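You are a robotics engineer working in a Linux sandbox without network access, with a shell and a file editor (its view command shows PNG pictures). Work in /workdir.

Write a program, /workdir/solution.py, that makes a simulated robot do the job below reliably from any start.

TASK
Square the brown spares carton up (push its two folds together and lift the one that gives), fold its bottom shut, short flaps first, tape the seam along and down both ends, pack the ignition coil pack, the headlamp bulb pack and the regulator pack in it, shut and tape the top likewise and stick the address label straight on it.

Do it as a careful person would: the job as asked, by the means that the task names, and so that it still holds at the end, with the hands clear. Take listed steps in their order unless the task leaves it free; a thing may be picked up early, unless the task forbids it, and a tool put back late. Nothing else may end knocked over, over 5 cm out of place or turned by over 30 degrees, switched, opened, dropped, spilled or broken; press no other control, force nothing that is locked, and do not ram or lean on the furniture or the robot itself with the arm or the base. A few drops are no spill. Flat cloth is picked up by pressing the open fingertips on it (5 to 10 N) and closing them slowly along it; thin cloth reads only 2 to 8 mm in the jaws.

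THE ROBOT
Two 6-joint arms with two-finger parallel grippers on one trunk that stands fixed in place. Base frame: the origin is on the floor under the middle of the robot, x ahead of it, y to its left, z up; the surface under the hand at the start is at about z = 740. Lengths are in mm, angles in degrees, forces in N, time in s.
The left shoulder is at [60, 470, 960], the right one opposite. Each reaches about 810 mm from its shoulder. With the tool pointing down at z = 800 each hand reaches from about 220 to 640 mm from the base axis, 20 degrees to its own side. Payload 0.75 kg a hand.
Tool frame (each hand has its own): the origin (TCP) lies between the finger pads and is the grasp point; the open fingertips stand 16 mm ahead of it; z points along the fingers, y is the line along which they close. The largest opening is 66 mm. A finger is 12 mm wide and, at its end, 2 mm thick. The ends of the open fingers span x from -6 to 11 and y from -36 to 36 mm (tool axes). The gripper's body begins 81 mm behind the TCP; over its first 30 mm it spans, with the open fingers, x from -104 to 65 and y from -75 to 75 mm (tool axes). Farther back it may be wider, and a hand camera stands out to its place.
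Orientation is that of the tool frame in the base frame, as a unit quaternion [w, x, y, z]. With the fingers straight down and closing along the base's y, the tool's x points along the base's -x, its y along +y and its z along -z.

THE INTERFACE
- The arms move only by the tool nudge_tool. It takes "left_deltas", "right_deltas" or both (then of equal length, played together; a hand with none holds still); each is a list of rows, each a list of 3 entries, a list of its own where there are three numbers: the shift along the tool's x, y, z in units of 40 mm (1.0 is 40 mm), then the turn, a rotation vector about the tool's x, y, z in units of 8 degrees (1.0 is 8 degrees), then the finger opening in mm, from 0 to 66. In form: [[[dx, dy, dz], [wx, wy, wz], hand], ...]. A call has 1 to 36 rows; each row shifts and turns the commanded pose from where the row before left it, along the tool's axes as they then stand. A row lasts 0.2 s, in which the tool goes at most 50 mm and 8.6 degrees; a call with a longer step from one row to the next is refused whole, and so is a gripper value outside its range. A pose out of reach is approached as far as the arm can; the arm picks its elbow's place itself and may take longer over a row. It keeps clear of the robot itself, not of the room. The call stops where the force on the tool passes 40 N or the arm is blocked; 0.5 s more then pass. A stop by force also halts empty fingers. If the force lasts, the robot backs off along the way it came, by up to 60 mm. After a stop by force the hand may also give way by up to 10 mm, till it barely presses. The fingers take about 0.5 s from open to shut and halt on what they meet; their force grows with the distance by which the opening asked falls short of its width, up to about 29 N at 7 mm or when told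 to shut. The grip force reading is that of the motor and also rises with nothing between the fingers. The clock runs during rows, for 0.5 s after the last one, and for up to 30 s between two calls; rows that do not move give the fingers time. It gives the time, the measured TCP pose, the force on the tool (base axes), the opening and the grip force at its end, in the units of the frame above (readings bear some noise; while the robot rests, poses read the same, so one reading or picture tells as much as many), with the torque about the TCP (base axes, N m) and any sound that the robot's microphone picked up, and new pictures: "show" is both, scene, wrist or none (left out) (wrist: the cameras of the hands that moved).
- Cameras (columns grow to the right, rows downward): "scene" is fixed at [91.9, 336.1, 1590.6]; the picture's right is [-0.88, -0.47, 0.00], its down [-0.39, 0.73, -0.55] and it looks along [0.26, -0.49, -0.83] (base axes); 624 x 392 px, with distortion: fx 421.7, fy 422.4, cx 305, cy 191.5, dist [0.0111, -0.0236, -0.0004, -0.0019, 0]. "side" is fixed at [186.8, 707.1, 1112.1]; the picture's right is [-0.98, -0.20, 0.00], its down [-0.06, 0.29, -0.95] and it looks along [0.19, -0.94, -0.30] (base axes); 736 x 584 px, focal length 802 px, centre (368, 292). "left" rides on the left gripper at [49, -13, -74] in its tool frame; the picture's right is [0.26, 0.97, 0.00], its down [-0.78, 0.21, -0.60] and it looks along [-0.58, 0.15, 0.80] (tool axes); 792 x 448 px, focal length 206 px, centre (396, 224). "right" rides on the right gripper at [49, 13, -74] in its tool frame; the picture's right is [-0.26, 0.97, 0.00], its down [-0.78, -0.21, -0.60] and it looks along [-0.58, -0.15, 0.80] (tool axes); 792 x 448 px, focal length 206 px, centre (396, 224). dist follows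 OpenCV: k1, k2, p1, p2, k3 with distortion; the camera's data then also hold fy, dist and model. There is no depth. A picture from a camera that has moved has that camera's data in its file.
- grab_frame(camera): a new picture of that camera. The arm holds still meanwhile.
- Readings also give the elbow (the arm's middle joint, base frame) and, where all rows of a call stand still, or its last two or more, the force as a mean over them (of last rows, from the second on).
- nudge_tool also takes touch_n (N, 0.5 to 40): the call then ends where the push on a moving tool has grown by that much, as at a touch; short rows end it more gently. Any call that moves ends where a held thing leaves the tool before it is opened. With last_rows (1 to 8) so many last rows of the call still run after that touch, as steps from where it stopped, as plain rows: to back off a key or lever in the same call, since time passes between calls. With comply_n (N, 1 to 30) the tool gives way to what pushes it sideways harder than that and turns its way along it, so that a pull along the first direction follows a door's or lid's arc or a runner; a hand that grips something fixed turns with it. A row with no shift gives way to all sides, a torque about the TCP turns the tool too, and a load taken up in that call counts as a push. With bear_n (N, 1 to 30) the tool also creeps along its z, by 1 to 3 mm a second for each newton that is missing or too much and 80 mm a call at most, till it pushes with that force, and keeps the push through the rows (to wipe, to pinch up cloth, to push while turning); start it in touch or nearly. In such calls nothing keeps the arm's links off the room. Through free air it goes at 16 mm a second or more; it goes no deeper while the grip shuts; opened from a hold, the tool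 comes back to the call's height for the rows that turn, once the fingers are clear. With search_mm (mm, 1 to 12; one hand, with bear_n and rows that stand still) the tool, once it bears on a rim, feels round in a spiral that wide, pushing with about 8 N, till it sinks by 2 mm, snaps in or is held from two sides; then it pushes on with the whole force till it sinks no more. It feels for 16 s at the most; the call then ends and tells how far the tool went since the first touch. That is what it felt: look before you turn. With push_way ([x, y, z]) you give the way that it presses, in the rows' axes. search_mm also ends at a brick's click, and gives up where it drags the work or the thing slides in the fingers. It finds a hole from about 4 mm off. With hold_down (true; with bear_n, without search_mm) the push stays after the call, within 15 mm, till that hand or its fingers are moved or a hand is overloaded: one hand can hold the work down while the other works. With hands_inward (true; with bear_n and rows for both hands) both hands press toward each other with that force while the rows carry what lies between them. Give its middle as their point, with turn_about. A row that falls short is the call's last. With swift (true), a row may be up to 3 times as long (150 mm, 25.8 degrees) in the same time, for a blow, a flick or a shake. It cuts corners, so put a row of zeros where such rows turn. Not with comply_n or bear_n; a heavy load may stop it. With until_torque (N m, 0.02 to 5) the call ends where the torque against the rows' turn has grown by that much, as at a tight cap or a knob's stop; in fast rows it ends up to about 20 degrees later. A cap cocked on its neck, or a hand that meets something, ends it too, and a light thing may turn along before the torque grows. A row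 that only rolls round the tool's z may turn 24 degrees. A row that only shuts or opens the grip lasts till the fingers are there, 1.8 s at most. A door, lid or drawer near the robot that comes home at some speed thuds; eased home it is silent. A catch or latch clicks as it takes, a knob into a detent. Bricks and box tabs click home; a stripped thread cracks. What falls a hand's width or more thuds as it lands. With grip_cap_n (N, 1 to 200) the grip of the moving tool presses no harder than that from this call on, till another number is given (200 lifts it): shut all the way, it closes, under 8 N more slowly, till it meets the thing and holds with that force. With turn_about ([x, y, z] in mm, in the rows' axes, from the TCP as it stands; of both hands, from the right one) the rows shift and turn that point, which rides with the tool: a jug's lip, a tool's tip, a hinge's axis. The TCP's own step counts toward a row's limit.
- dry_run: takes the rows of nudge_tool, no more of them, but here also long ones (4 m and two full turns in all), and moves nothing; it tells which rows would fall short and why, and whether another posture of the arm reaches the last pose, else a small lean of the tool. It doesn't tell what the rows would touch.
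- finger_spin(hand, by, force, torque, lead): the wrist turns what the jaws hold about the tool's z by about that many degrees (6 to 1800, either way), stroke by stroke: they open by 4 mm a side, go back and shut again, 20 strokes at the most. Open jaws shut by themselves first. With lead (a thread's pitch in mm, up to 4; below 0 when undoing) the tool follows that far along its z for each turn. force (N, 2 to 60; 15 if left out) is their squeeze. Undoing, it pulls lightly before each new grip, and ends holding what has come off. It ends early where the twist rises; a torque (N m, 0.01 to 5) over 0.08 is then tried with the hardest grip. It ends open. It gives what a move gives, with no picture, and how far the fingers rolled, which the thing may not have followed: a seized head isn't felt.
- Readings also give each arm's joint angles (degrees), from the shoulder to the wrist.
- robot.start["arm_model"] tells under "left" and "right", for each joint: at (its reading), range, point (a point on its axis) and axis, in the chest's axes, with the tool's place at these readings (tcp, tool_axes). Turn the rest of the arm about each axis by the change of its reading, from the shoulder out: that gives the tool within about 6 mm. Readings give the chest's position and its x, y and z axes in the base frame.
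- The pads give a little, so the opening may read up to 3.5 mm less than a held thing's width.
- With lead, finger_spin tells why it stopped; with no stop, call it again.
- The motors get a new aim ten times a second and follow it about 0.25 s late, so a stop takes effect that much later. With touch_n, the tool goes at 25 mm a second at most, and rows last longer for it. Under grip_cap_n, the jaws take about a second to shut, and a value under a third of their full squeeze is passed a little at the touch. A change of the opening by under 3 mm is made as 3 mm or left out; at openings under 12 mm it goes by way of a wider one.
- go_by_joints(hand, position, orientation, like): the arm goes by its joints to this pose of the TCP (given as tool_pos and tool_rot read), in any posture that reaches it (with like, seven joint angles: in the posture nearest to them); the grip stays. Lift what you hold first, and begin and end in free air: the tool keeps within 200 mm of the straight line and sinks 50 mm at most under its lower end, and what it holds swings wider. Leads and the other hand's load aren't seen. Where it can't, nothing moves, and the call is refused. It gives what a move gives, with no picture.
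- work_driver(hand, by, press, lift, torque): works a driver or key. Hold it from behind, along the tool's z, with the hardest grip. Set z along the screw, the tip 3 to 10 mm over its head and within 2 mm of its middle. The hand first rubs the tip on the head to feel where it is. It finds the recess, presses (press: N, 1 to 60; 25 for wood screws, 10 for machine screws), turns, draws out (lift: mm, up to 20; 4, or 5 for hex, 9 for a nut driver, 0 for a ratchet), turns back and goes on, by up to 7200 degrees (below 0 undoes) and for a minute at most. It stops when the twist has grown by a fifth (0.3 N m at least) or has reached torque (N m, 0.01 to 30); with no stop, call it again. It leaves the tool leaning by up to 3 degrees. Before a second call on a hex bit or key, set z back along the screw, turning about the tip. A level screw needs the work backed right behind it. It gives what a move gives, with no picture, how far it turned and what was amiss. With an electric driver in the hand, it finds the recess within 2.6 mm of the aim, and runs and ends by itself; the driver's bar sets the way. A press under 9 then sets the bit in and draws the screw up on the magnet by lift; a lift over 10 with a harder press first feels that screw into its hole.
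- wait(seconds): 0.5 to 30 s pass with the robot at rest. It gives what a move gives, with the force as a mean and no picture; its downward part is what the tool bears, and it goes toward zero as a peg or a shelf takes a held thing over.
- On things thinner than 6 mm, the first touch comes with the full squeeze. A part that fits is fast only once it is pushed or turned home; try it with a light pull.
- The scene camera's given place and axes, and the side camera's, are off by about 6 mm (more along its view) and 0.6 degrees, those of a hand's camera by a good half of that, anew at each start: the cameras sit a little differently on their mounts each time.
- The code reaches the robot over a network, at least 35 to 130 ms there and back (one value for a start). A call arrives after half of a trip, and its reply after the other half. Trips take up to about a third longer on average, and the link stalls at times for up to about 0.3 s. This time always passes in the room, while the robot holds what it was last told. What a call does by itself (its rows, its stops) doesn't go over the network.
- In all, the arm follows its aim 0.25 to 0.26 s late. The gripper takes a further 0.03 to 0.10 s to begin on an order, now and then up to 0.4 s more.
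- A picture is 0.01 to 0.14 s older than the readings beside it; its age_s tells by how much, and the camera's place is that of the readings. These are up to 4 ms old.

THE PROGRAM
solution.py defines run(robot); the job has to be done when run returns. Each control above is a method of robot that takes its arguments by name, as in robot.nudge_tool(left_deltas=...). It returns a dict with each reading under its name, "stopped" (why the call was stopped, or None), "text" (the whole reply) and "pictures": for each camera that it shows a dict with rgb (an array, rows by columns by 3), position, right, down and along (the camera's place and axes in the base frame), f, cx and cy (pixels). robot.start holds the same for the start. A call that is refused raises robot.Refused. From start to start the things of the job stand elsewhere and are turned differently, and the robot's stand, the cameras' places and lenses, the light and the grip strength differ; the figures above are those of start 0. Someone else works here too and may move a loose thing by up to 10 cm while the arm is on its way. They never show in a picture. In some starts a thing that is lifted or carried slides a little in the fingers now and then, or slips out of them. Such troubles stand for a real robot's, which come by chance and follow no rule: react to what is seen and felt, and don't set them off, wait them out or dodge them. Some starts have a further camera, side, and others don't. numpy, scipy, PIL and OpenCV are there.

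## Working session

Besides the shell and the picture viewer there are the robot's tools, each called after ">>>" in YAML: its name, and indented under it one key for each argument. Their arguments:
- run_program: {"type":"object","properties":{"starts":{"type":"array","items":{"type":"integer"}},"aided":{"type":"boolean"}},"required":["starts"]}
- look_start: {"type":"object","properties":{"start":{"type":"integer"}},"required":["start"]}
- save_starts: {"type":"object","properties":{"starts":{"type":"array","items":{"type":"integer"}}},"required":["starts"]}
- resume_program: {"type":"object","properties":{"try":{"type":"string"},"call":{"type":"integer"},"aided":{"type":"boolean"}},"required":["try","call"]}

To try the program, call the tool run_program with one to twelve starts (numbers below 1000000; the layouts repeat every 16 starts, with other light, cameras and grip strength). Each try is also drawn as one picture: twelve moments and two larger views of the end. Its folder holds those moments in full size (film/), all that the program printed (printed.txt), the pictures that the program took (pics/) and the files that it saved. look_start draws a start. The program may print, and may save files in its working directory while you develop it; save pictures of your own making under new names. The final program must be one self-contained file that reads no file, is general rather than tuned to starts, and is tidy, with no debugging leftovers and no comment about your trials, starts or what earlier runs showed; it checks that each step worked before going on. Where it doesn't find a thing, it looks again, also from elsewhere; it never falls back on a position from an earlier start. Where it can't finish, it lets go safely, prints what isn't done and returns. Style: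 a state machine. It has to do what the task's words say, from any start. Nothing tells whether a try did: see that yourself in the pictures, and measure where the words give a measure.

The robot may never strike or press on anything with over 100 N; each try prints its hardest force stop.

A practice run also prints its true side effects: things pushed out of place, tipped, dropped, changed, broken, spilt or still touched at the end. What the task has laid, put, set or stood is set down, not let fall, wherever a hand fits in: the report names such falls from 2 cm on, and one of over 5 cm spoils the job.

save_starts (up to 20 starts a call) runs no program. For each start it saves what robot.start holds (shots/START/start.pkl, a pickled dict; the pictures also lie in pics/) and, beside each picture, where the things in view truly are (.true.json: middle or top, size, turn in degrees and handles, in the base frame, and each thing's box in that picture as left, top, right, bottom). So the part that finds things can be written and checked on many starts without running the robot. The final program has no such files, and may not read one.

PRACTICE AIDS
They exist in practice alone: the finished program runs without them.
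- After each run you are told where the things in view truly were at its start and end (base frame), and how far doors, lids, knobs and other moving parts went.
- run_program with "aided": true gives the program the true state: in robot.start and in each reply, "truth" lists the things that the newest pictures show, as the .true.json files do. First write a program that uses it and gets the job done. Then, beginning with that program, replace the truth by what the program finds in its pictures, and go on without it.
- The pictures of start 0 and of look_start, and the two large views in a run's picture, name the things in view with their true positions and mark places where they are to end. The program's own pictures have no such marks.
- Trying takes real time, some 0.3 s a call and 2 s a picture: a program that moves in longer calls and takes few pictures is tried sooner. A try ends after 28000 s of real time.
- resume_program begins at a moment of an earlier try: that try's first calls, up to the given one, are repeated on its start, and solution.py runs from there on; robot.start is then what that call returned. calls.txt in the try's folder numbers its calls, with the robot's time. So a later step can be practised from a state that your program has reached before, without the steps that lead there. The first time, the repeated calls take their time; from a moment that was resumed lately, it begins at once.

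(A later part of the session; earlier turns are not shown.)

```bash
cd /workdir; wc -l src/*.py; cat src/j1.py
```

```text
   121 src/arms.py
   133 src/arms0.py
    36 src/base0.py
    80 src/dev.py
     3 src/devlog.py
     7 src/head.py
    72 src/j1.py
   133 src/j2.py
   148 src/j3.py
   116 src/j4.py
    43 src/j5.py
   142 src/j6.py
    46 src/j7.py
    54 src/j9.py
    49 src/kin.py
   262 src/see.py
  1445 total

SURVEY={'left':((300,70,910,0,45,200),(430,140,920,-70,20,220),(390,0,920,-30,30,150),(440,20,910,-110,50,150),(380,260,980,-90,50,120)),
        'right':((310,-300,960,-20,35,150),(300,-310,950,50,50,210),(430,-480,910,100,30,210),(440,-440,930,110,0,130),(400,-520,940,80,50,110))}
PARKS=[V(a,-42,128,0,75,0) for a in(0,-35,35,-70,70)]+[V(a,10,90,0,5,0) for a in(-35,70)]
def hidden_share(hand,q,eye,points):
    """The share of the points that the arm hides from the eye."""
    p,R,elbow,wrist=fk(hand,q,True); k=np.linspace(0,1,7)[:,None]; rays=points-eye; rays/=norm(rays,axis=1)[:,None]
    balls=np.vstack([a+(b-a)*k for a,b in((shoulder(hand),elbow),(elbow,wrist),(wrist,p))])
    return (norm(np.cross(rays[:,None],balls-eye),axis=2)<np.r_[[45]*15,60,95,100,85,55,40]).any(1).mean()
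def vantage(hand,target,far=270,tilt=40,swing=0):
    """A pose from which the hand's camera sees the target just ahead of the fingers."""
    R=tilted(rz(np.radians(swing))@((target-shoulder(hand))*[1,1,0]),tilt)
    for more in range(0,200,20):
        p=target-R@(CAMP[hand]+(far+more)*V(-.17,0,.98))
        if margin(ik(hand,p,R))>12: break
    return p,R
def chart(rig,views):
    """Find the things in the first view and calibrate on them, till all views bear out every one."""
    places={n:x for n in THINGS for x,share in[spot(views[:1],n)] if share>.45}
    if len(places)<3: raise Trouble('too few things are in sight')
    for least in(.45,.45,.42,.38,.35):
        places,shares=rig.calibrate(views,places)
        if 'gun' in places and norm((x:=by_handle(views,places['gun'])[0])-places['gun'])>5: places['gun']=x; continue
        if min(np.median([a for v,a in shares.items() if v.name==c]) for c in('scene',*SIDE))<least: continue
        seen={n:spot(views,n) for n in THINGS if n in PACKS or n not in places}
        print('   seen',{n:(I(x),round(float(a),2)) for n,(x,a) in seen.items()})
        changed={n:x for n,(x,share) in seen.items() if share>.35 and (n not in places or norm(x[:2]-places[n][:2])>5 and share>fit(views,THINGS[n],places[n],(8,8,6))[2])}
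        if not changed and len(places)==len(THINGS): return places
        places.update(changed)
    raise Trouble('the pictures do not agree')
class Looking:
    """Finding things with the cameras."""
    def view(s,name):
        pic=s.robot.grab_frame(camera=name)['pictures'][name]
        return s.rig.view(name,pic,None if name=='scene' else s.arms.raw(name))
    def park(s,floor):
        """Take both arms out of the scene camera's way."""
        eye=V(*s.robot.start['pictures']['scene']['position']) if s.eye is None else s.eye; s.eye=eye
        area=np.stack(np.meshgrid(np.arange(280,620,40.),np.arange(-620,320,40.),[760]),-1).reshape(-1,3)
        s.arms.play({h:s.arms.over(h,*fk(h,min(PARKS,key=lambda q:round(hidden_share(h,q,eye,area)*25))),floor,66) for h in SIDE})
    def locate(s,what,make,guesses,spread,cameras,target,floor,least=.4,wide=(110,7,36,6)):
        """Fit a model near one of the guesses; failing that search widely, then look again from elsewhere."""
        A=s.arms; home={h:A.goal[h] for h in SIDE if h in cameras and not A.laden(h)}
        for swing in(None,0,25) if home else(None,):
            if swing is not None: A.play({h:A.over(h,*vantage(h,target,swing=swing*SIDE[h]),floor) for h in home})
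            views=[s.view(c) for c in cameras]; best=lambda starts:max((fit(views,make,y,spread,(8,6,4,3)) for x in starts for y in(x,search(views,make,x,15,3,6,3))),key=lambda f:f[2])
            found=best(guesses)
            if found[2]<least+.12:
                other=best([search(views,make,x,*wide) for x in guesses])
                if other[2]>found[2]+.05: found=other
            print('   found',s.robot.n,np.round(found[0],1).tolist(),np.round(found[1][:2],1),round(found[2],2))
            if found[2]>=least and found[1][:2].max()<3:
                if swing is not None and norm(found[0][:2]-guesses[0][:2])<25: A.play({h:A.over(h,*home[h],floor) for h in home})
                return found[0]
        raise Trouble(f'the {what} is not to be seen')
    def look_round(s,target,floor):
        """The scene with both arms parked, and a place in it as the nearer hand sees it from three sides."""
        A=s.arms; s.park(floor); views=[s.view('scene')]; place=target(views[0]); h='left' if place[1]>-80 else 'right'
        for swing in(-35,0,35):
            with suppress(OutOfReach): A.play({h:A.over(h,*vantage(h,place,swing=swing),floor)}); views.append(s.view(h))
        return views,place
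    def survey(s):
        """Look over the table from several places; find the things and calibrate cameras and joints on them."""
        s.rig.fix=np.zeros(30); s.rig.levels={}; s.arms.reset(); s.park(900); scene=s.view('scene'); views=[scene]
        for poses in zip(*SURVEY.values()):
            s.arms.play({h:s.arms.over(h,V(*w[:3]),tilted(heading(w[3]),*w[4:]),860) for h,w in zip(SURVEY,poses)})
            views+=[s.view(h) for h in SIDE]
        s.rig.levels={c:np.median([v.levels for v in views if v.name==c],0) for c in('scene',*SIDE)}; s.places=chart(s.rig,views)
        s.unpacked=[Pack(k,size,None).resting(s.places[k],TABLE+9) for k,size in PACKS.items()]
        s.arms.reset(); packs=sum((pack.shape() for pack in s.unpacked[1:]),s.unpacked[0].shape())
        x=search([scene],BOARD,V(*packs.C.mean(0)[:2],s.places[BLUE][2]),16,4,10,5); s.places['board']=fit([scene],lambda x:BOARD(x)+packs,x,(8,8,6))[0]
        return 'draw_near'
```

```bash
cd /workdir; cat src/j4.py
```

```text
GUN_GRIP=V(-80,-26.4,-3); GUN_WEIGHT=5.5
def gun_grasp(x):
    """The pose in which the right hand takes the lying gun by the front of its handle."""
    p=V(x[0],x[1],TABLE+29)+rz(np.radians(x[2]))@GUN_GRIP
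    poses=[tip(p,tilted(heading(x[2]+d),15,0)) for d in(0,4,-4,8,-8,12,-12)]
    return max(poses,key=lambda w:min(4,slack('right',[w]+gun_lift(*w,x[2]))))
def gun_lift(p,R,yaw,slid=0):
    """The gun turns in the fingertips, its head on the table, until its handle bears on the hand."""
    u=heading(yaw); return [(p+u*190+(190-slid)*(Z*np.sin(t)-u*np.cos(t)),R) for t in np.radians(np.linspace(0,56,15))]
def gun_in_hand(x):
    """The gun's place and axes in the tool frame, from its three turns and three shifts in the fingers."""
    G=tilted(X,x[0],0).T@rv((x[1],0,x[2])); return Z*16-G@(GUN_GRIP+x[3:6]),G
def gun_at(rim,held,along,up,lean,push=O):
    """Waypoint that puts the roller's middle over the seam, the handle leaning toward the near end; the gun gives under a push."""
    at,G=gun_in_hand(held); l=np.radians(lean); a=rim.along*np.sin(l)-Z*np.cos(l); b=rim.along*np.cos(l)+Z*np.sin(l)
    roller=at+G@ROLLER; R=np.column_stack([a,b,np.cross(a,b)])@G.T
    return rim.at(along,4,up)-R@roller+b*(push@b)*2.3,R,None,np.r_[push,np.cross(R@roller/1000,push)]
class Taping:
    """Working the tape gun."""
    def take_gun(s):
        A=s.arms; h='right'; x=s.places['gun']; p,R=gun_grasp(x); high=HEIGHT[s.end]+130
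        A.play({h:A.over(h,p+Z*130,R,high,50)})
        s.places['gun']=seen=s.locate('tape gun',THINGS['gun'],[x],(8,8,5),('scene',h),V(*x[:2],TABLE),high); s.tell()
        if norm(seen[:2]-x[:2])>25: return 'take_gun'
        turned,red=by_handle([s.view(h)],seen); print('   handle',np.round(turned[2]),round(red,2))
        if red<.25 or norm(turned-seen)>7: raise Trouble('the handle does not lie as it should')
        p,R=gun_grasp(seen); A.path(h,[(p-R[:,2]*60,R,50)]); A.path(h,[(p-R[:,2]*25,)]); A.path(h,[(p,)],12); A.grip(h,0,12); s.tell()
        if not 14<A.opening(h)<26: raise Trouble('the handle is not in the fingers')
        s.gun_rest=s.gun_rest or (*A.pose(h),seen); A.carry(h,3); A.play({h:gun_lift(*A.pose(h),seen[2])},()); s.tell('g1',('scene',h))
        s.held=V(60,0,0,0,0,3); A.carry(h,GUN_WEIGHT,GUN.placed(*gun_in_hand(s.held)).corners()); A.shift(h,Z*25,15); A.grip(h,0,200); s.tell('g2',('scene',h))
        return 'put_gun' if s.strip_laid else 'aim_gun'
    def find_gun(s):
        """Look for the gun all over the table."""
        def near(scene):
            p=patch([scene],RED,70,TABLE+50,GUN_AREA); return p if scene.shows(RED,p)>.3 else V(*s.places['gun'][:2],p[2])
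        x,share=spot(s.look_round(near,HEIGHT[s.end]+130)[0],'gun'); print('   gun',I(x),round(share,2))
        if share>.3: s.places['gun']=x
        return 'take_gun'
    def find_gun_in_hand(s):
        """Note how the gun sits in the fingers; false if that cannot be seen."""
        A=s.arms; p,R=A.pose('right'); view=s.view('right')
        def make(x): at,G=gun_in_hand(x); return GUN.placed(p+R@at,R@G)
        held,_,share=max((fit([view],make,s.held+V(turn,0,0,slid,0,0),(6,3,3,10,1.5,6),(10,7,4,3)) for turn,slid in((0,0),(-7,0),(7,0),(0,-12),(0,12))),key=lambda f:f[2])
        print('   held',s.robot.n,np.round(held,1),round(share,2))
        if share>.35: s.held=held
        return share>.35
    def aim_gun(s):
        """Bring the gun beside the far end of the carton, and see how it sits in the fingers."""
        A=s.arms; rim=Rim(s.places['box'],s.end); s.find_gun_in_hand()
        A.play({'right':A.over('right',*gun_at(rim,s.held,185,-20,0)[:2],815),'left':A.over('left',*rim.on_both(46,0,60)[:2],rim.c[2]+80,66)}); s.tell('g3',('scene','right','side'))
        if not s.find_gun_in_hand(): raise Trouble('the tape gun sits wrongly in the hand')
        s.find_box(4,({},{4:47,5:47}) if s.places['box'][4]>80 else({},)); s.tell(); return 'hold_flaps'
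    def hold_flaps(s):
        A=s.arms; rim=Rim(s.places['box'],s.end)
        A.path('left',[rim.on_both(46,0,14)]); A.path('left',[rim.on_both(a,np.interp(a,(46,60,90),(0,10,18))) for a in np.linspace(46,90,12)],free=()); s.tell('h0',('scene','side'))
        s.places['box'][4:8]=90; return 'tape'
    def press_roller(s,rim,along,up,lean,pushes):
        """Press the roller on an end wall, harder until the tape is heard to come off the roll; gives that push."""
        way=[gun_at(rim,s.held,along,up,lean)]
        for push in pushes:
            push=-rim.along*np.sign(along)*push; s.arms.path('right',way+[gun_at(rim,s.held,along,up,lean,push)],4,3,free=()); way=[]
            if 'rip' in s.arms.now['text']: break
        return push
    def tape(s):
        A=s.arms; h='right'; rim=Rim(s.places['box'],s.end); t=-rim.along; G=lambda *w:gun_at(rim,s.held,*w)
        A.path(h,[G(165,-41,0)]); A.path(h,[G(138,-41,-3)]); s.tell()
        push=s.press_roller(rim,126,-41,-3,(6,7.5,9)); s.tell('t0',('scene','side'))
        A.path(h,[G(126,-4,-3,push)],7,free=()); s.tell()
        A.path(h,[G(124,10,0,t*3),G(120,21,3,O),G(108,21,8,O),G(106,16,8,-Z*8)],4,3,free=()); s.tell('t1',('scene','side'))
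        A.path(h,[G(-25,16,18,-Z*8)],8,free=()); s.tell('t2',('scene','side'))
        return 'tape_on'
    def tape_on(s):
        A=s.arms; h='right'; rim=Rim(s.places['box'],s.end); G=lambda *w:gun_at(rim,s.held,*w); p,R=A.goal['left']
        A.path('left',[(p,R,None,O),(p-R[:,2]*50+Z*10,),(p-R[:,2]*50+Z*10+rim.across*60,R,0)],20)
        A.play({'left':A.over('left',*rim.beside_seam(30)[:2],rim.c[2]+30)}); s.tell()
        A.path('left',[rim.beside_seam(0),rim.beside_seam(0,18)],6,free=()); s.tell('t3',('scene','side'))
        A.path(h,[G(-116,16,28,-Z*6)],8,free=()); s.tell()
        A.path(h,[G(-124,20,33,O),G(-146,16,45,O),G(-152,5,55,O)],4,3,free=()); s.find_gun_in_hand(); s.tell('t4',('scene','side',h))
        for up in(-17,-23):
            A.path(h,[G(-150,up,55,O)],4,3,free=()); up-=A.error(h)[2]+2; A.path(h,[G(-143,up,55,O)],4,3,free=()); s.tell('t5',('scene','side'))
            push=s.press_roller(rim,-130,up,55,(4,5.5,7)); gap='snap' in A.now['text']; s.tell('t6',('scene','side'))
            if gap: A.path(h,[G(-130,up+12,55,push)],4,free=()); s.tell()
            A.path(h,[G(-130,-35,55,push-Z)],5,free=()); s.tell('t7',('scene','side'))
            if A.error(h)[2]<9: return 'cut'
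            A.path(h,[G(-152,5,55,O)],4,3,free=())
        raise Trouble('the roller hangs on the edge')
    def cut(s):
        """Draw the gun away until the tape parts, then take the left hand off."""
        A=s.arms; rim=Rim(s.places['box'],s.end); G=lambda *w:gun_at(rim,s.held,*w); s.strip_laid=True
        A.path('right',[G(-150,-36,50,O)],5,3,free=())
        for far in(0,25,50):
            A.path('right',[G(-175-far/2,30+far,32,O)],10,3,free=()); s.tell()
            if 'snap' in A.now['text']: break
        A.path('left',[rim.beside_seam(0),rim.beside_seam(40)],10,free=()); return 'put_gun'
    def put_gun(s):
        """Stand the gun's head where it lay and let its handle down."""
        A=s.arms; h='right'; rim=Rim(s.places['box'],s.end); p,R,x=s.gun_rest; high=gun_lift(p,R,x[2])[-1][0]+Z*60
        A.play({'left':A.over('left',*fk('left',PARKS[0]),rim.c[2]+30,66)}); s.tell('p',('scene','side'))
        A.play({h:A.over(h,high,R,rim.c[2]+35)}); s.find_gun_in_hand(); s.tell('p0',('scene','right'))
        path=gun_lift(p,R,x[2],s.held[3])[::-1]; p=path[0][0]
        A.path(h,[(p+Z*15,R)]); A.path(h,[(p,R)],5,free=()); s.tell('p1',('scene','right'))
        A.carry(h,2); A.grip(h,0,10); A.play({h:[(p,R,None,np.r_[-Z*2,O]) for p,R in path]},()); s.tell('p2',('scene','right'))
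        A.carry(h); A.grip(h,50,200); p,R=A.goal[h]; A.path(h,[(p,R,None,O),(p-R[:,2]*60,),(p+Z*130,)],20); s.tell('p3',('scene','right'))
        s.places['gun']=x; s.gun_rest=None; return 'check_tape' if s.strip_laid else 'take_gun'
    def check_tape(s):
        """Look at the seam and both ends; a strip with a gap is taped over once."""
        A=s.arms; rim=Rim(s.places['box'],s.end); s.strip_laid=False
        poses={'left':vantage('left',rim.at(-110,0,0),230,30),'right':vantage('right',rim.at(110,0,0),190,5,95)}
        A.play({h:A.over(h,*w,rim.c[2]+60,66) for h,w in poses.items()}); rim=s.find_box(1); views={c:s.view(c) for c in('scene',*SIDE)}
        parts=(([(a,3.5) for a in range(-100,101,10)],views),([(-113.5,-z) for z in(6,12,18,24)],('scene','left')),([(113.5,-z) for z in(12,18,24,30)],('right',)))
        cover=[np.max([views[c].shows(TAPE,np.array([[rim.at(a,b,z) for b in range(-15,16,5)] for a,z in spots])).mean(1) for c in cameras],0) for spots,cameras in parts]
        print('cover',*[I(c*9) for c in cover],sep=' | '); s.tell('c'+s.end[0],('scene','left','right'))
        if min(cover[0].min(),cover[1].min(),cover[2].mean())>.3: s.tick(f'taping the {s.end}')
        elif s.end not in s.taped_twice: s.taped_twice.add(s.end); return 'take_gun'
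        return 'swing' if s.end=='bottom' else 'take_label'
```

```bash
cd /workdir; cat src/see.py
```

```text
TABLE=740.
CARD,BLUE,YELLOW,GREEN,WHITE,GREY,RED,TAPE=range(8)
CORNERS=np.array([[a,b,c] for a in(-1,1) for b in(-1,1) for c in(-1,1)],float)
RIMS=[(i,j) for i in range(8) for j in range(i) if np.abs(CORNERS[i]-CORNERS[j]).sum()==2]
def turn(axis,deg): return rv(unit(axis)*deg)
class Shape:
    """A set of boxes: middles, axes, half sizes and materials."""
    def __init__(s,boxes):
        s.boxes=list(boxes); s.C,s.R,s.H,s.kind=(np.array([b[i] for b in s.boxes]) for i in range(4))
    def __add__(s,o): return Shape(s.boxes+o.boxes)
    def placed(s,p,R): return Shape((p+R@c,R@r,h,k) for c,r,h,k in s.boxes)
    def points(s,box,local): return s.C[box]+np.einsum('nij,nj->ni',s.R[box],local*s.H[box])
    def corners(s): return s.points(np.repeat(np.arange(len(s.C)),8),np.tile(CORNERS,(len(s.C),1)))
    def edges(s):
        """Points along all the boxes' edges."""
        local=np.array([CORNERS[i]*(1-k)+CORNERS[j]*k for i,j in RIMS for k in np.linspace(0,1,7)])
        return s.points(np.repeat(np.arange(len(s.C)),len(local)),np.tile(local,(len(s.C),1)))
    def distance(s,points): return (np.abs(np.einsum('nbi,bij->nbj',points[:,None]-s.C,s.R))-s.H).max(2).min()
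    def cast(s,eye,rays):
        """Distance, box and face normal of what each ray meets first (box -1: nothing)."""
        o=np.einsum('bi,bij->bj',eye-s.C,s.R); d=np.einsum('ni,bij->nbj',rays,s.R); d=np.where(np.abs(d)<1e-9,1e-9,d)
        a=(-o-np.sign(d)*s.H)/d; near=a.max(2); far=((-o+np.sign(d)*s.H)/d).min(2)
        near=np.where((near<far)&(near>0),near,np.inf); box=near.argmin(1); n=np.arange(len(rays)); face=a[n,box].argmax(1)
        return near[n,box],np.where(np.isfinite(near[n,box]),box,-1),-s.R[box,:,face]*np.sign(d[n,box,face])[:,None]
def carton(wall=90,top=(0,0,0,0),bottom=(0,0,0,0)):
    """In its own axes (length, width, toward the top); flaps in the order front, back, left, right."""
    c,s=np.cos(np.radians(wall)),np.sin(np.radians(wall)); d,n=V(c,s,0),V(s,-c,0); out=[]
    for i,(mid,along,inward) in enumerate(((-75*d,X,Y),(75*d,X,-Y),(-110*X,d,n),(110*X,d,-n))):
        half,high,flap,slot=(110,50.5,75,0) if i<2 else (75,47,70,2); mid=mid-1.75*inward
        out.append((mid,np.column_stack([along,inward,Z]),V(half,1.75,high),CARD))
        for up,a in((Z,np.radians(top[i])),(-Z,np.radians(bottom[i]))):
            way=up*np.cos(a)+inward*np.sin(a)
            out.append((mid+up*high+way*flap/2,np.column_stack([along,np.cross(way,along),way]),V(half-slot,1.75,flap/2),CARD))
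    return Shape(out)
PACKS={BLUE:V(125,45,42),YELLOW:V(85,45,45),GREEN:V(80,50,36)}
def block(size,kind): return Shape([(Z*size[2]/2,np.eye(3),V(*size)/2,kind)])
def disc(at,radius,half,kind,n=8):
    return Shape((V(*at),rz(np.pi*i/n),V(radius,radius*np.tan(np.pi/2/n),half),kind) for i in range(n))
ROLLER=V(102.5,-58,0); HANDLE=V(-125,-26.4,0)
GUN=(disc((0,0,0),52.6,24,TAPE)+disc((0,0,2),35.8,23,RED)+disc(ROLLER,12.8,24,TAPE,4)
     +Shape([(HANDLE,np.eye(3),V(64,10,14.3),RED),(V(69.2,-20.3,0),rz(np.radians(-63.5)),V(49,.4,24),TAPE)]))
LABEL=block((114,76,.4),WHITE); FEEDER=block((118,120,75),GREY).placed(X*26,np.eye(3)); STAND=block((400,1200,833),GREY)
def lookup(image,uv):
    uv=np.asarray(uv,np.float32)-.5; flat=uv.reshape(-1,2); pad=-len(flat)%500
    flat=np.vstack([flat,np.zeros((pad,2),np.float32)]).reshape(-1,500,2)
    out=cv2.remap(image,flat,None,cv2.INTER_LINEAR,borderMode=cv2.BORDER_CONSTANT,borderValue=np.nan)
    return out.ravel()[:out.size-pad].reshape(uv.shape[:-1])
def ramp(x,a,b): return np.clip((x-a)/(b-a),0,1)
COLOURS={CARD:(('warm',.03,.12),('warm',.45,.3)),BLUE:(('warm',-.8,-1.3),),YELLOW:(('warm',.3,.9),('green',.1,.3)),GREEN:(('green',.15,.35),('warm',-.2,-.5),('warm',-1.7,-1.3)),
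         RED:(('green',-.1,-.5),('warm',.1,.4)),TAPE:(('warm',.2,.7),('green',.45,.3)),WHITE:(('warm',-.08,-.22),('light',-.35,.05))}
class View:
    """One picture, with the camera's place and a map for each material."""
    def __init__(s,pic,p,R,levels=None):
        s.p,s.R=p,R; s.f=V(pic['f'],pic.get('fy',pic['f'])); s.c=V(pic['cx'],pic['cy']); s.dist=np.array(pic.get('dist',np.zeros(5)),float)
        s.rgb=pic['rgb']; soft=cv2.GaussianBlur(s.rgb.astype(np.float32),(0,0),.8); r,g,b=np.log(soft+8).transpose(2,0,1)
        s.size=V(*r.shape[::-1]); s.light=(r+g+b)/3; warm,green=r-b,g-(r+b)/2; s.levels=s.table_levels(warm,green) if levels is None else levels
        s.warm,s.green=np.float32(warm-s.levels[0]),np.float32(green-s.levels[1]); s.maps={}
        s.dark=cv2.dilate(np.float32((s.light<4.3)&(s.warm<-.2)&(s.warm>-.75)&(s.green<.15)),np.ones((3,3)))
    def table_levels(s,warm,green):
        """Warmth, greenness and brightness of the bare table."""
        uv=s.project(np.stack(np.meshgrid(np.arange(270,640,6.),np.arange(-640,380,6.),[TABLE]),-1).reshape(-1,3))
        light,warm,green=(lookup(m,uv) for m in(s.light,cv2.GaussianBlur(warm,(0,0),2),green))
        lit=light>np.nanpercentile(light,80)-.6; mid=np.percentile(warm[lit],60); lit&=(warm>mid-.2)&(warm<mid+.1)
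        return V(np.percentile(warm[lit],35),np.median(green[lit]),np.median(light[lit]))
    def colour(s,kind):
        """How well each pixel has the material's own colour."""
        channels={'warm':s.warm,'green':s.green,'light':s.light-np.float32(s.levels[2])}
        return np.prod([ramp(channels[name],a,b) for name,a,b in COLOURS[kind]],0)
    def material(s,kind,blur=0):
        """How well each pixel fits the material, its print and shading included."""
        if (kind,blur) not in s.maps:
            if blur: m=cv2.GaussianBlur(s.material(kind),(0,0),blur)
            elif kind==CARD: m=ramp(s.warm,-.03,.2)*1.3*(1-.7*ramp(s.warm,.5,.75))
            else: m=s.colour(kind)
            if kind in PACKS and not blur: m=np.maximum(m,np.maximum(ramp(s.warm,-.08,-.3),ramp(s.warm,.3,.6))*np.clip(cv2.GaussianBlur(m,(0,0),5)*6,0,.9))
            s.maps[kind,blur]=m
        return s.maps[kind,blur]
    def shows(s,kind,points):
        """How well the picture has the material's colour at each of these places."""
        return np.nan_to_num(lookup(s.colour(kind),s.project(points)))
    def project(s,P,p=None,R=None):
        Q=(P-(s.p if p is None else p))@(s.R if R is None else R); z=np.maximum(Q[...,2],5); x,y=Q[...,0]/z,Q[...,1]/z
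        if s.dist.any():
            k1,k2,p1,p2,k3=s.dist; r=np.minimum(x*x+y*y,1.2); k=1+r*(k1+r*(k2+r*k3))
            x,y=x*k+2*p1*x*y+p2*(r+2*x*x),y*k+p1*(r+2*y*y)+2*p2*x*y
        return np.stack([x,y],-1)*s.f+s.c
    def rays(s,uv):
        K=np.array([[s.f[0],0,s.c[0]],[0,s.f[1],s.c[1]],[0,0,1]]); xy=cv2.undistortPoints(np.asarray(uv,float).reshape(-1,1,2),K,s.dist)[:,0]
        d=np.c_[xy,np.ones(len(xy))]@s.R.T; return d/np.linalg.norm(d,axis=1)[:,None]
    def outline(s,shape,spacing=5):
        """Points on the edges that the picture should show; normals point out of the material."""
        box,local,step=[],[],[]
        for b in range(len(shape.C)):
            P=shape.points(np.full(8,b),CORNERS); uv=s.project(P); depth=np.maximum((P-s.p)@s.R[:,2],45)
            for i,j in RIMS:
                n=min(int(np.linalg.norm(uv[i]-uv[j])/spacing),40); t=(np.arange(n)[:,None]+.5)/max(n,1); t=t*depth[i]/(t*depth[i]+(1-t)*depth[j])
                box+=[b]*n; local+=list(CORNERS[i]*(1-t)+CORNERS[j]*t); step+=[(CORNERS[j]-CORNERS[i])*.002]*n
        box,local,step=np.array(box,int),np.reshape(local,(-1,3)),np.reshape(step,(-1,3)); P=shape.points(box,local); uv=s.project(P)
        keep=((uv>4)&(uv<s.size-4)).all(1)&((P-s.p)@s.R[:,2]>30)
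        if not keep.any(): return None
        box,local,step,P,uv=box[keep],local[keep],step[keep],P[keep],uv[keep]
        t=s.project(shape.points(box,local+step))-uv; n=t[:,::-1]*[1,-1]/np.linalg.norm(t,axis=1)[:,None]
        far=np.linalg.norm(P-s.p,axis=1); seen=shape.cast(s.p,(P-s.p)/far[:,None])[0]>far-1
        hit={k:shape.cast(s.p,s.rays(uv+n*k)) for k in(-2.5,-.15,.15,2.5)}
        mine={k:(h[1]>=0)&(shape.kind[h[1]]==shape.kind[box]) for k,h in hit.items()}
        rim=(mine[-.15]!=mine[.15])&(mine[-2.5]==mine[-.15])&(mine[2.5]==mine[.15])
        a,b=hit[-2.5],hit[2.5]; crease=mine[-2.5]&mine[2.5]&mine[.15]&mine[-.15]&(((a[2]*b[2]).sum(1)<.75)|(np.abs(np.nan_to_num(a[0],posinf=0)-np.nan_to_num(b[0],posinf=0))>40))
        n[mine[.15]&rim]*=-1; keep=seen&(rim|crease)
        return dict(box=box[keep],local=local[keep],uv=uv[keep],n=n[keep],rim=rim[keep],kind=shape.kind[box[keep]])
    def find(s,o,reach):
        """Where each of those points lies in the picture, and how clear its edge is."""
        k=np.arange(-reach-1,reach+1.1,.5); t=o['n'][:,::-1]*[1,-1]
        uv=o['uv'][:,None,None]+o['n'][:,None,None]*k[:,None,None]+t[:,None,None]*np.arange(-2,3)[:,None]
        slope=lambda m,i:(lambda v:v[:,:-4]-v[:,4:])(lookup(m,uv[i]).mean(2)); r=np.zeros((len(t),len(k)-4))
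        for kind in set(o['kind']):
            i=(o['kind']==kind)&o['rim']
            if i.any(): r[i]=np.maximum(slope(s.material(kind),i),0)+np.clip(-slope(s.light,i),0,1)*.8
        i=~o['rim']
        if i.any(): r[i]=np.minimum(np.abs(slope(s.light,i))*2.5,2)*.6
        k=k[2:-2]; r=np.nan_to_num(r); j=np.clip((r*np.exp(-.5*(k/reach)**2)).argmax(1),1,len(k)-2); n=np.arange(len(t))
        j=np.clip(j+np.stack([r[n,j-1],r[n,j],r[n,j+1]]).argmax(0)-1,1,len(k)-2)
        a,b,c=r[n,j-1],r[n,j],r[n,j+1]; at=k[j]+np.clip(.25*(a-c)/np.minimum(a-2*b+c,-1e-6),-.5,.5)
        uv=o['uv']+o['n']*at[:,None]; clear=np.clip((b-.15)/.3,0,1)*((b>=a)&(b>=c))
        inside,outside=(np.nan_to_num(lookup(s.dark,uv+o['n']*k),nan=1)>.3 for k in(-3,3))
        o['open']=~inside&~(outside&((np.abs(at)>1.6)|(clear<.5))); return uv,clear*~inside*np.where(outside,.5,1)
def solve(misfit,x,spread,mean=None,soft=.7):
    """Robust Gauss-Newton; misfit gives weights and pixel distances, spread is the prior's width."""
    x=np.array(x,float); mean=x.copy() if mean is None else mean; w,r0=misfit(x); P=np.diag(1/np.square(spread))
    J=np.column_stack([(misfit(x+d)[1]-r0)/d.sum() for d in np.diag(spread)*1e-3]); d=np.zeros(len(x))
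    for k in(4,2,1.4,1,1,1):
        u=w/(1+((r0+J@d)/(soft*k))**2); H=J.T@(J*u[:,None])+P; d=-np.linalg.solve(H,J.T@(u*r0)+P@(x-mean))
    return x+d,H,r0+J@d
def measure(view,shape,reach):
    o=view.outline(shape)
    if o is not None and len(o['uv']): o['at'],o['clear']=view.find(o,reach); return o
def offsets(view,o,shape,*camera): return ((view.project(shape.points(o['box'],o['local']),*camera)-o['at'])*o['n']).sum(1)
def fit(views,make,x,spread,reaches=(6,4,3)):
    """Settle a model's parameters on the edges, each camera giving a little; gives them, their uncertainty and the share of edges that agree."""
    n=len(x); x=mean=np.r_[x,np.zeros(6*len(views))]; spread=np.r_[spread,np.tile(WOBBLE,len(views))]; views=[copy.copy(v) for v in views]; mounts=[(v.p,v.R) for v in views]
    def camera(i,x): return mounts[i][0]+x[n+6*i:][:3],mounts[i][1]@rv(x[n+6*i+3:][:3])
    for reach in reaches:
        shape=make(x[:n])
        for i,v in enumerate(views): v.p,v.R=camera(i,x)
        found={i:o for i,v in enumerate(views) if (o:=measure(v,shape,reach))}
        if not found: return x[:n],spread[:n],0.
        w=np.concatenate([o['clear'] for o in found.values()])
        def misfit(y):
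            m=shape if (y[:n]==x[:n]).all() else make(y[:n]); return w*.5,np.concatenate([offsets(views[i],o,m,*camera(i,y)) for i,o in found.items()])
        x,H,r=solve(misfit,x,spread,mean,max(.7,reach/4))
    return x[:n],np.sqrt(np.diag(np.linalg.inv(H)))[:n],(w*(np.abs(r)<1.6)).sum()/max(sum(o['open'].sum() for o in found.values()),len(w)*.4)
WOBBLE=V(1,1,1,.2,.2,.2)
def contrast(view,o,uv,margin):
    """How much more of the material lies just inside the outline than just outside, for each set of pixels."""
    total=0
    for kind in set(o['kind'][o['rim']]):
        i=o['rim']&(o['kind']==kind); m=view.material(kind,margin/2); n=o['n'][i]*margin
        total=total+np.nan_to_num(lookup(m,uv[:,i]-n)-lookup(m,uv[:,i]+n)).sum(1)
    return total+np.zeros(len(uv))
def search(views,make,x,span,step,swing,turn_step):
    """Try places and turns around x (whose first entries are x, y and yaw) and give the best."""
    g=np.arange(-(span//step),span//step+1)*step; shifts=np.stack(np.meshgrid(g,g,[0.]),-1).reshape(-1,3); best=(-1e9,x)
    for yaw in np.arange(-(swing//turn_step),swing//turn_step+1)*turn_step:
        y=np.array(x,float); y[2]+=yaw; shape=make(y); score=np.zeros(len(shifts))
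        for view in views:
            o=view.outline(shape,7)
            if o is None or not o['rim'].any(): continue
            P=shape.points(o['box'],o['local']); margin=np.clip(step*view.f[0]/norm(P.mean(0)-view.p),2.5,8)
            score+=contrast(view,o,view.project(P+shifts[:,None]),round(margin))/len(P)**.5
        y[:2]+=shifts[score.argmax(),:2]
        if score.max()>best[0]: best=(score.max(),y)
    return best[1]
def upright(shape,z): return lambda x:shape.placed(V(x[0],x[1],z),rz(np.radians(x[2])))
FLAT=carton(2).placed(V(0,0,6.1),np.column_stack([X,Z,-Y]))
THINGS={'flat':upright(FLAT,TABLE),'gun':upright(GUN,TABLE+29),'label':upright(LABEL,TABLE+75),**{k:upright(block(v,k),TABLE+9) for k,v in PACKS.items()}}
BOARD=upright(block((170,200,9),CARD),TABLE)
def lying(x):
    """The carton on its front wall: that wall's middle, yaw and the angle of the end walls."""
    u=heading(x[2]); a=np.radians(x[3])
    return carton(x[3]).placed(V(x[0],x[1],TABLE+3.5)+75*(u*np.cos(a)+Z*np.sin(a)),np.column_stack([u,Z,np.cross(u,Z)]))
def patch(views,kind,size,z,area):
    """Middles of the places on the level z where a patch of that size best shows the material."""
    xs,ys=np.arange(area[0],area[1],3.),np.arange(area[2],area[3],3.); P=np.stack(np.meshgrid(xs,ys,[z]),-1)[:,:,0]
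    m=sum(view.shows(kind,P) for view in views); m=cv2.GaussianBlur(m,(0,0),size/9)-cv2.GaussianBlur(m,(0,0),size/3)
    return P[np.unravel_index(m.argmax(),m.shape)]
PACK_AREA=(265,600,-300,400); GUN_AREA=(230,720,-760,420)
def by_handle(views,x):
    """The lying gun, turned about its roll to where its handle best covers red; and how much of the handle shows red then."""
    back=HANDLE+[(a,b,14) for a in range(-56,57,8) for b in(-6,0,6)]; yaws=np.arange(-180,180,1.5)
    points=V(x[0],x[1],TABLE+29)+np.array([back@turn(Z,yaw).T for yaw in yaws]); red=np.array([view.shows(RED,points).mean(1) for view in views])
    best=sum(np.roll(red.sum(0),k) for k in(-1,0,1)).argmax(); share=red[:,best].max()
    return V(x[0],x[1],yaws[best] if share>.25 else x[2]),share
def spot(views,name):
    """Find a thing that lies on the table: x, y, yaw and the share of its edges that agree."""
    make=THINGS[name]
    if name=='flat':
        x=search(views,make,V(*patch(views,CARD,250,TABLE+8,(300,600,-450,50))[:2],-90),120,12,45,5); x=search(views,make,x,16,4,5,2.5)
    elif name=='gun':
        x=search(views,make,V(*patch(views,RED,70,TABLE+54,GUN_AREA)[:2],0),150,10,60,6); x=search(views,make,by_handle(views,x)[0],12,4,6,3)
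    elif name=='label':
        x=search(views,make,V(*patch(views,WHITE,90,TABLE+75,(420,680,20,320))[:2],0),36,4,60,5)
    else:
        x=search(views,make,V(*patch(views,name,60,TABLE+40,PACK_AREA)[:2],0),52,4,90,7.5)
    x,_,share=fit(views,make,x,(8,8,6),(5,3,3)); return x,share
def nearest_turn(M): u,_,w=np.linalg.svd(M); return u@w
TIP_CORNERS=np.array([[8,-33.7,16],[8,33.7,16]])
class Rig:
    """What is known of the cameras' mounts and the joints' zeros: the scene camera, then for each arm six joints and its camera."""
    SPREAD=np.r_[[7]*3,[.6]*3,np.tile([1,1,1,3,1.5,2,3.5,2.5,4.5,.35,.35,.35],2)]
    def __init__(s): s.fix=np.zeros(30); s.levels={}
    def zeros(s,hand,fix=None): return (s.fix if fix is None else fix)[6 if hand=='left' else 18:][:12]
    def mount(s,hand,fix=None):
        a=s.zeros(hand,fix); return CAMP[hand]+a[6:9],nearest_turn(CAMA[hand])@rv(a[9:])
    def camera(s,name,base,fix=None):
        if name=='scene': a=s.fix if fix is None else fix; return base[0]+a[:3],base[1]@rv(a[3:6])
        p,R=fk(name,base+s.zeros(name,fix)[:6]); c,C=s.mount(name,fix); return p+R@c,R@C
    def view(s,name,pic,joints=None):
        base=joints if name!='scene' else (V(*pic['position']),nearest_turn(np.column_stack([pic['right'],pic['down'],pic['along']])))
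        v=View(pic,*s.camera(name,base),s.levels.get(name)); v.name,v.base=name,base; return v
    def fingertips(s,hand,views):
        """The two fingertips' corners in a hand's pictures: the fingers alone are dark in all of them."""
        bright=np.max([v.rgb.mean(2).astype(np.float32) for v in views],0); out=[]
        for side,guess in zip((-1,1),views[0].project(TIP_CORNERS,*s.mount(hand))):
            x,y=(guess-32).astype(int); w=cv2.resize(bright[y:y+64,x:x+64],None,fx=4,fy=4,interpolation=cv2.INTER_CUBIC)
            part=cv2.connectedComponents((w<np.mean(np.percentile(w,(8,80)))).astype(np.uint8))[1]; root=part[150:,0 if side<0 else -1]
            if not root.any(): return None
            xy=np.argwhere(part==np.bincount(root[root>0]).argmax())[:,::-1]; k=xy@V(-side*.7,-1)
            out.append((xy[k>k.max()-1.5].mean(0)+.5)/4+[x,y])
        return np.array(out)
    def aim(s,view,shape):
        """Turn one hand picture's camera onto the things; true if enough of their edges agree."""
        o=view.outline(shape,8)
        if o is None or o['rim'].sum()<15: return False
        g=np.arange(-9,9.1,1.2); turns=np.stack(np.meshgrid(g,g,g),-1).reshape(-1,3); p,R=view.p,view.R
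        Q=(shape.points(o['box'],o['local'])-p)@R
        scores=[contrast(view,o,view.project(Q@rv(some),O,np.eye(3)),5) for some in np.split(turns,8)]; view.maps.clear(); x=np.r_[O,turns[np.argmax(scores)]]
        for reach in(11,8,5,3):
            view.p,view.R=p+x[:3],R@rv(x[3:]); o=measure(view,shape,reach)
            if o is None: return False
            x,_,r=solve(lambda x:(o['clear'],offsets(view,o,shape,p+x[:3],R@rv(x[3:]))),x,V(10,10,10,4,4,4),np.zeros(6),max(.7,reach/4))
        view.p,view.R=p+x[:3],R@rv(x[3:]); return (o['clear']*(np.abs(r)<1.6)).sum()>max(25,.4*o['open'].sum())
    def calibrate(s,views,places):
        """Fit cameras, joint zeros and the things' places to all pictures at once."""
        names=list(places); tips={}
        def shape(x): return sum((THINGS[n](x[30+3*i:]) for i,n in enumerate(names[1:],1)),THINGS[names[0]](x[30:]))
        x=np.r_[s.fix,np.ravel([places[n] for n in names])]; mean=np.r_[np.zeros(30),x[30:]]; spread=np.r_[s.SPREAD,np.tile([25,25,5],len(names))]
        for hand in SIDE:
            own=[v for v in views if v.name==hand]
            if own and (t:=s.fingertips(hand,own)) is not None: tips[hand]=(own[0],t)
        used=[v for v in views if v.name=='scene' or s.aim(v,shape(x))]
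        for turn,reach in enumerate((3,6,4,3,3)):
            found=[(v,o) for v in used if (o:=measure(v,shape(x),reach))]
            w=np.concatenate([o['clear']*(.5 if v.name=='scene' else .2) for v,o in found]+[np.ones(4)]*len(tips))
            def misfit(x):
                m=shape(x)
                return w,np.concatenate([offsets(v,o,m,*s.camera(v.name,v.base,x)) for v,o in found]+[(v.project(TIP_CORNERS,*s.mount(h,x))-t).ravel() for h,(v,t) in tips.items()])
            for soft in((8,2) if turn==0 else(max(.8,reach/4),)): x,H,r=solve(misfit,x,spread,mean,soft)
            s.fix=x[:30]; used=views if len(used)>.75*len(views) else used
            for v in views: v.p,v.R=s.camera(v.name,v.base)
        shares=dict.fromkeys(views,0)
        for v,o in found: shares[v]=(o['clear']*(np.abs(r[:len(o['uv'])])<1.6)).sum()/max(o['open'].sum(),30); r=r[len(o['uv']):]
        return {n:x[30+3*i:33+3*i] for i,n in enumerate(names)},shares
```

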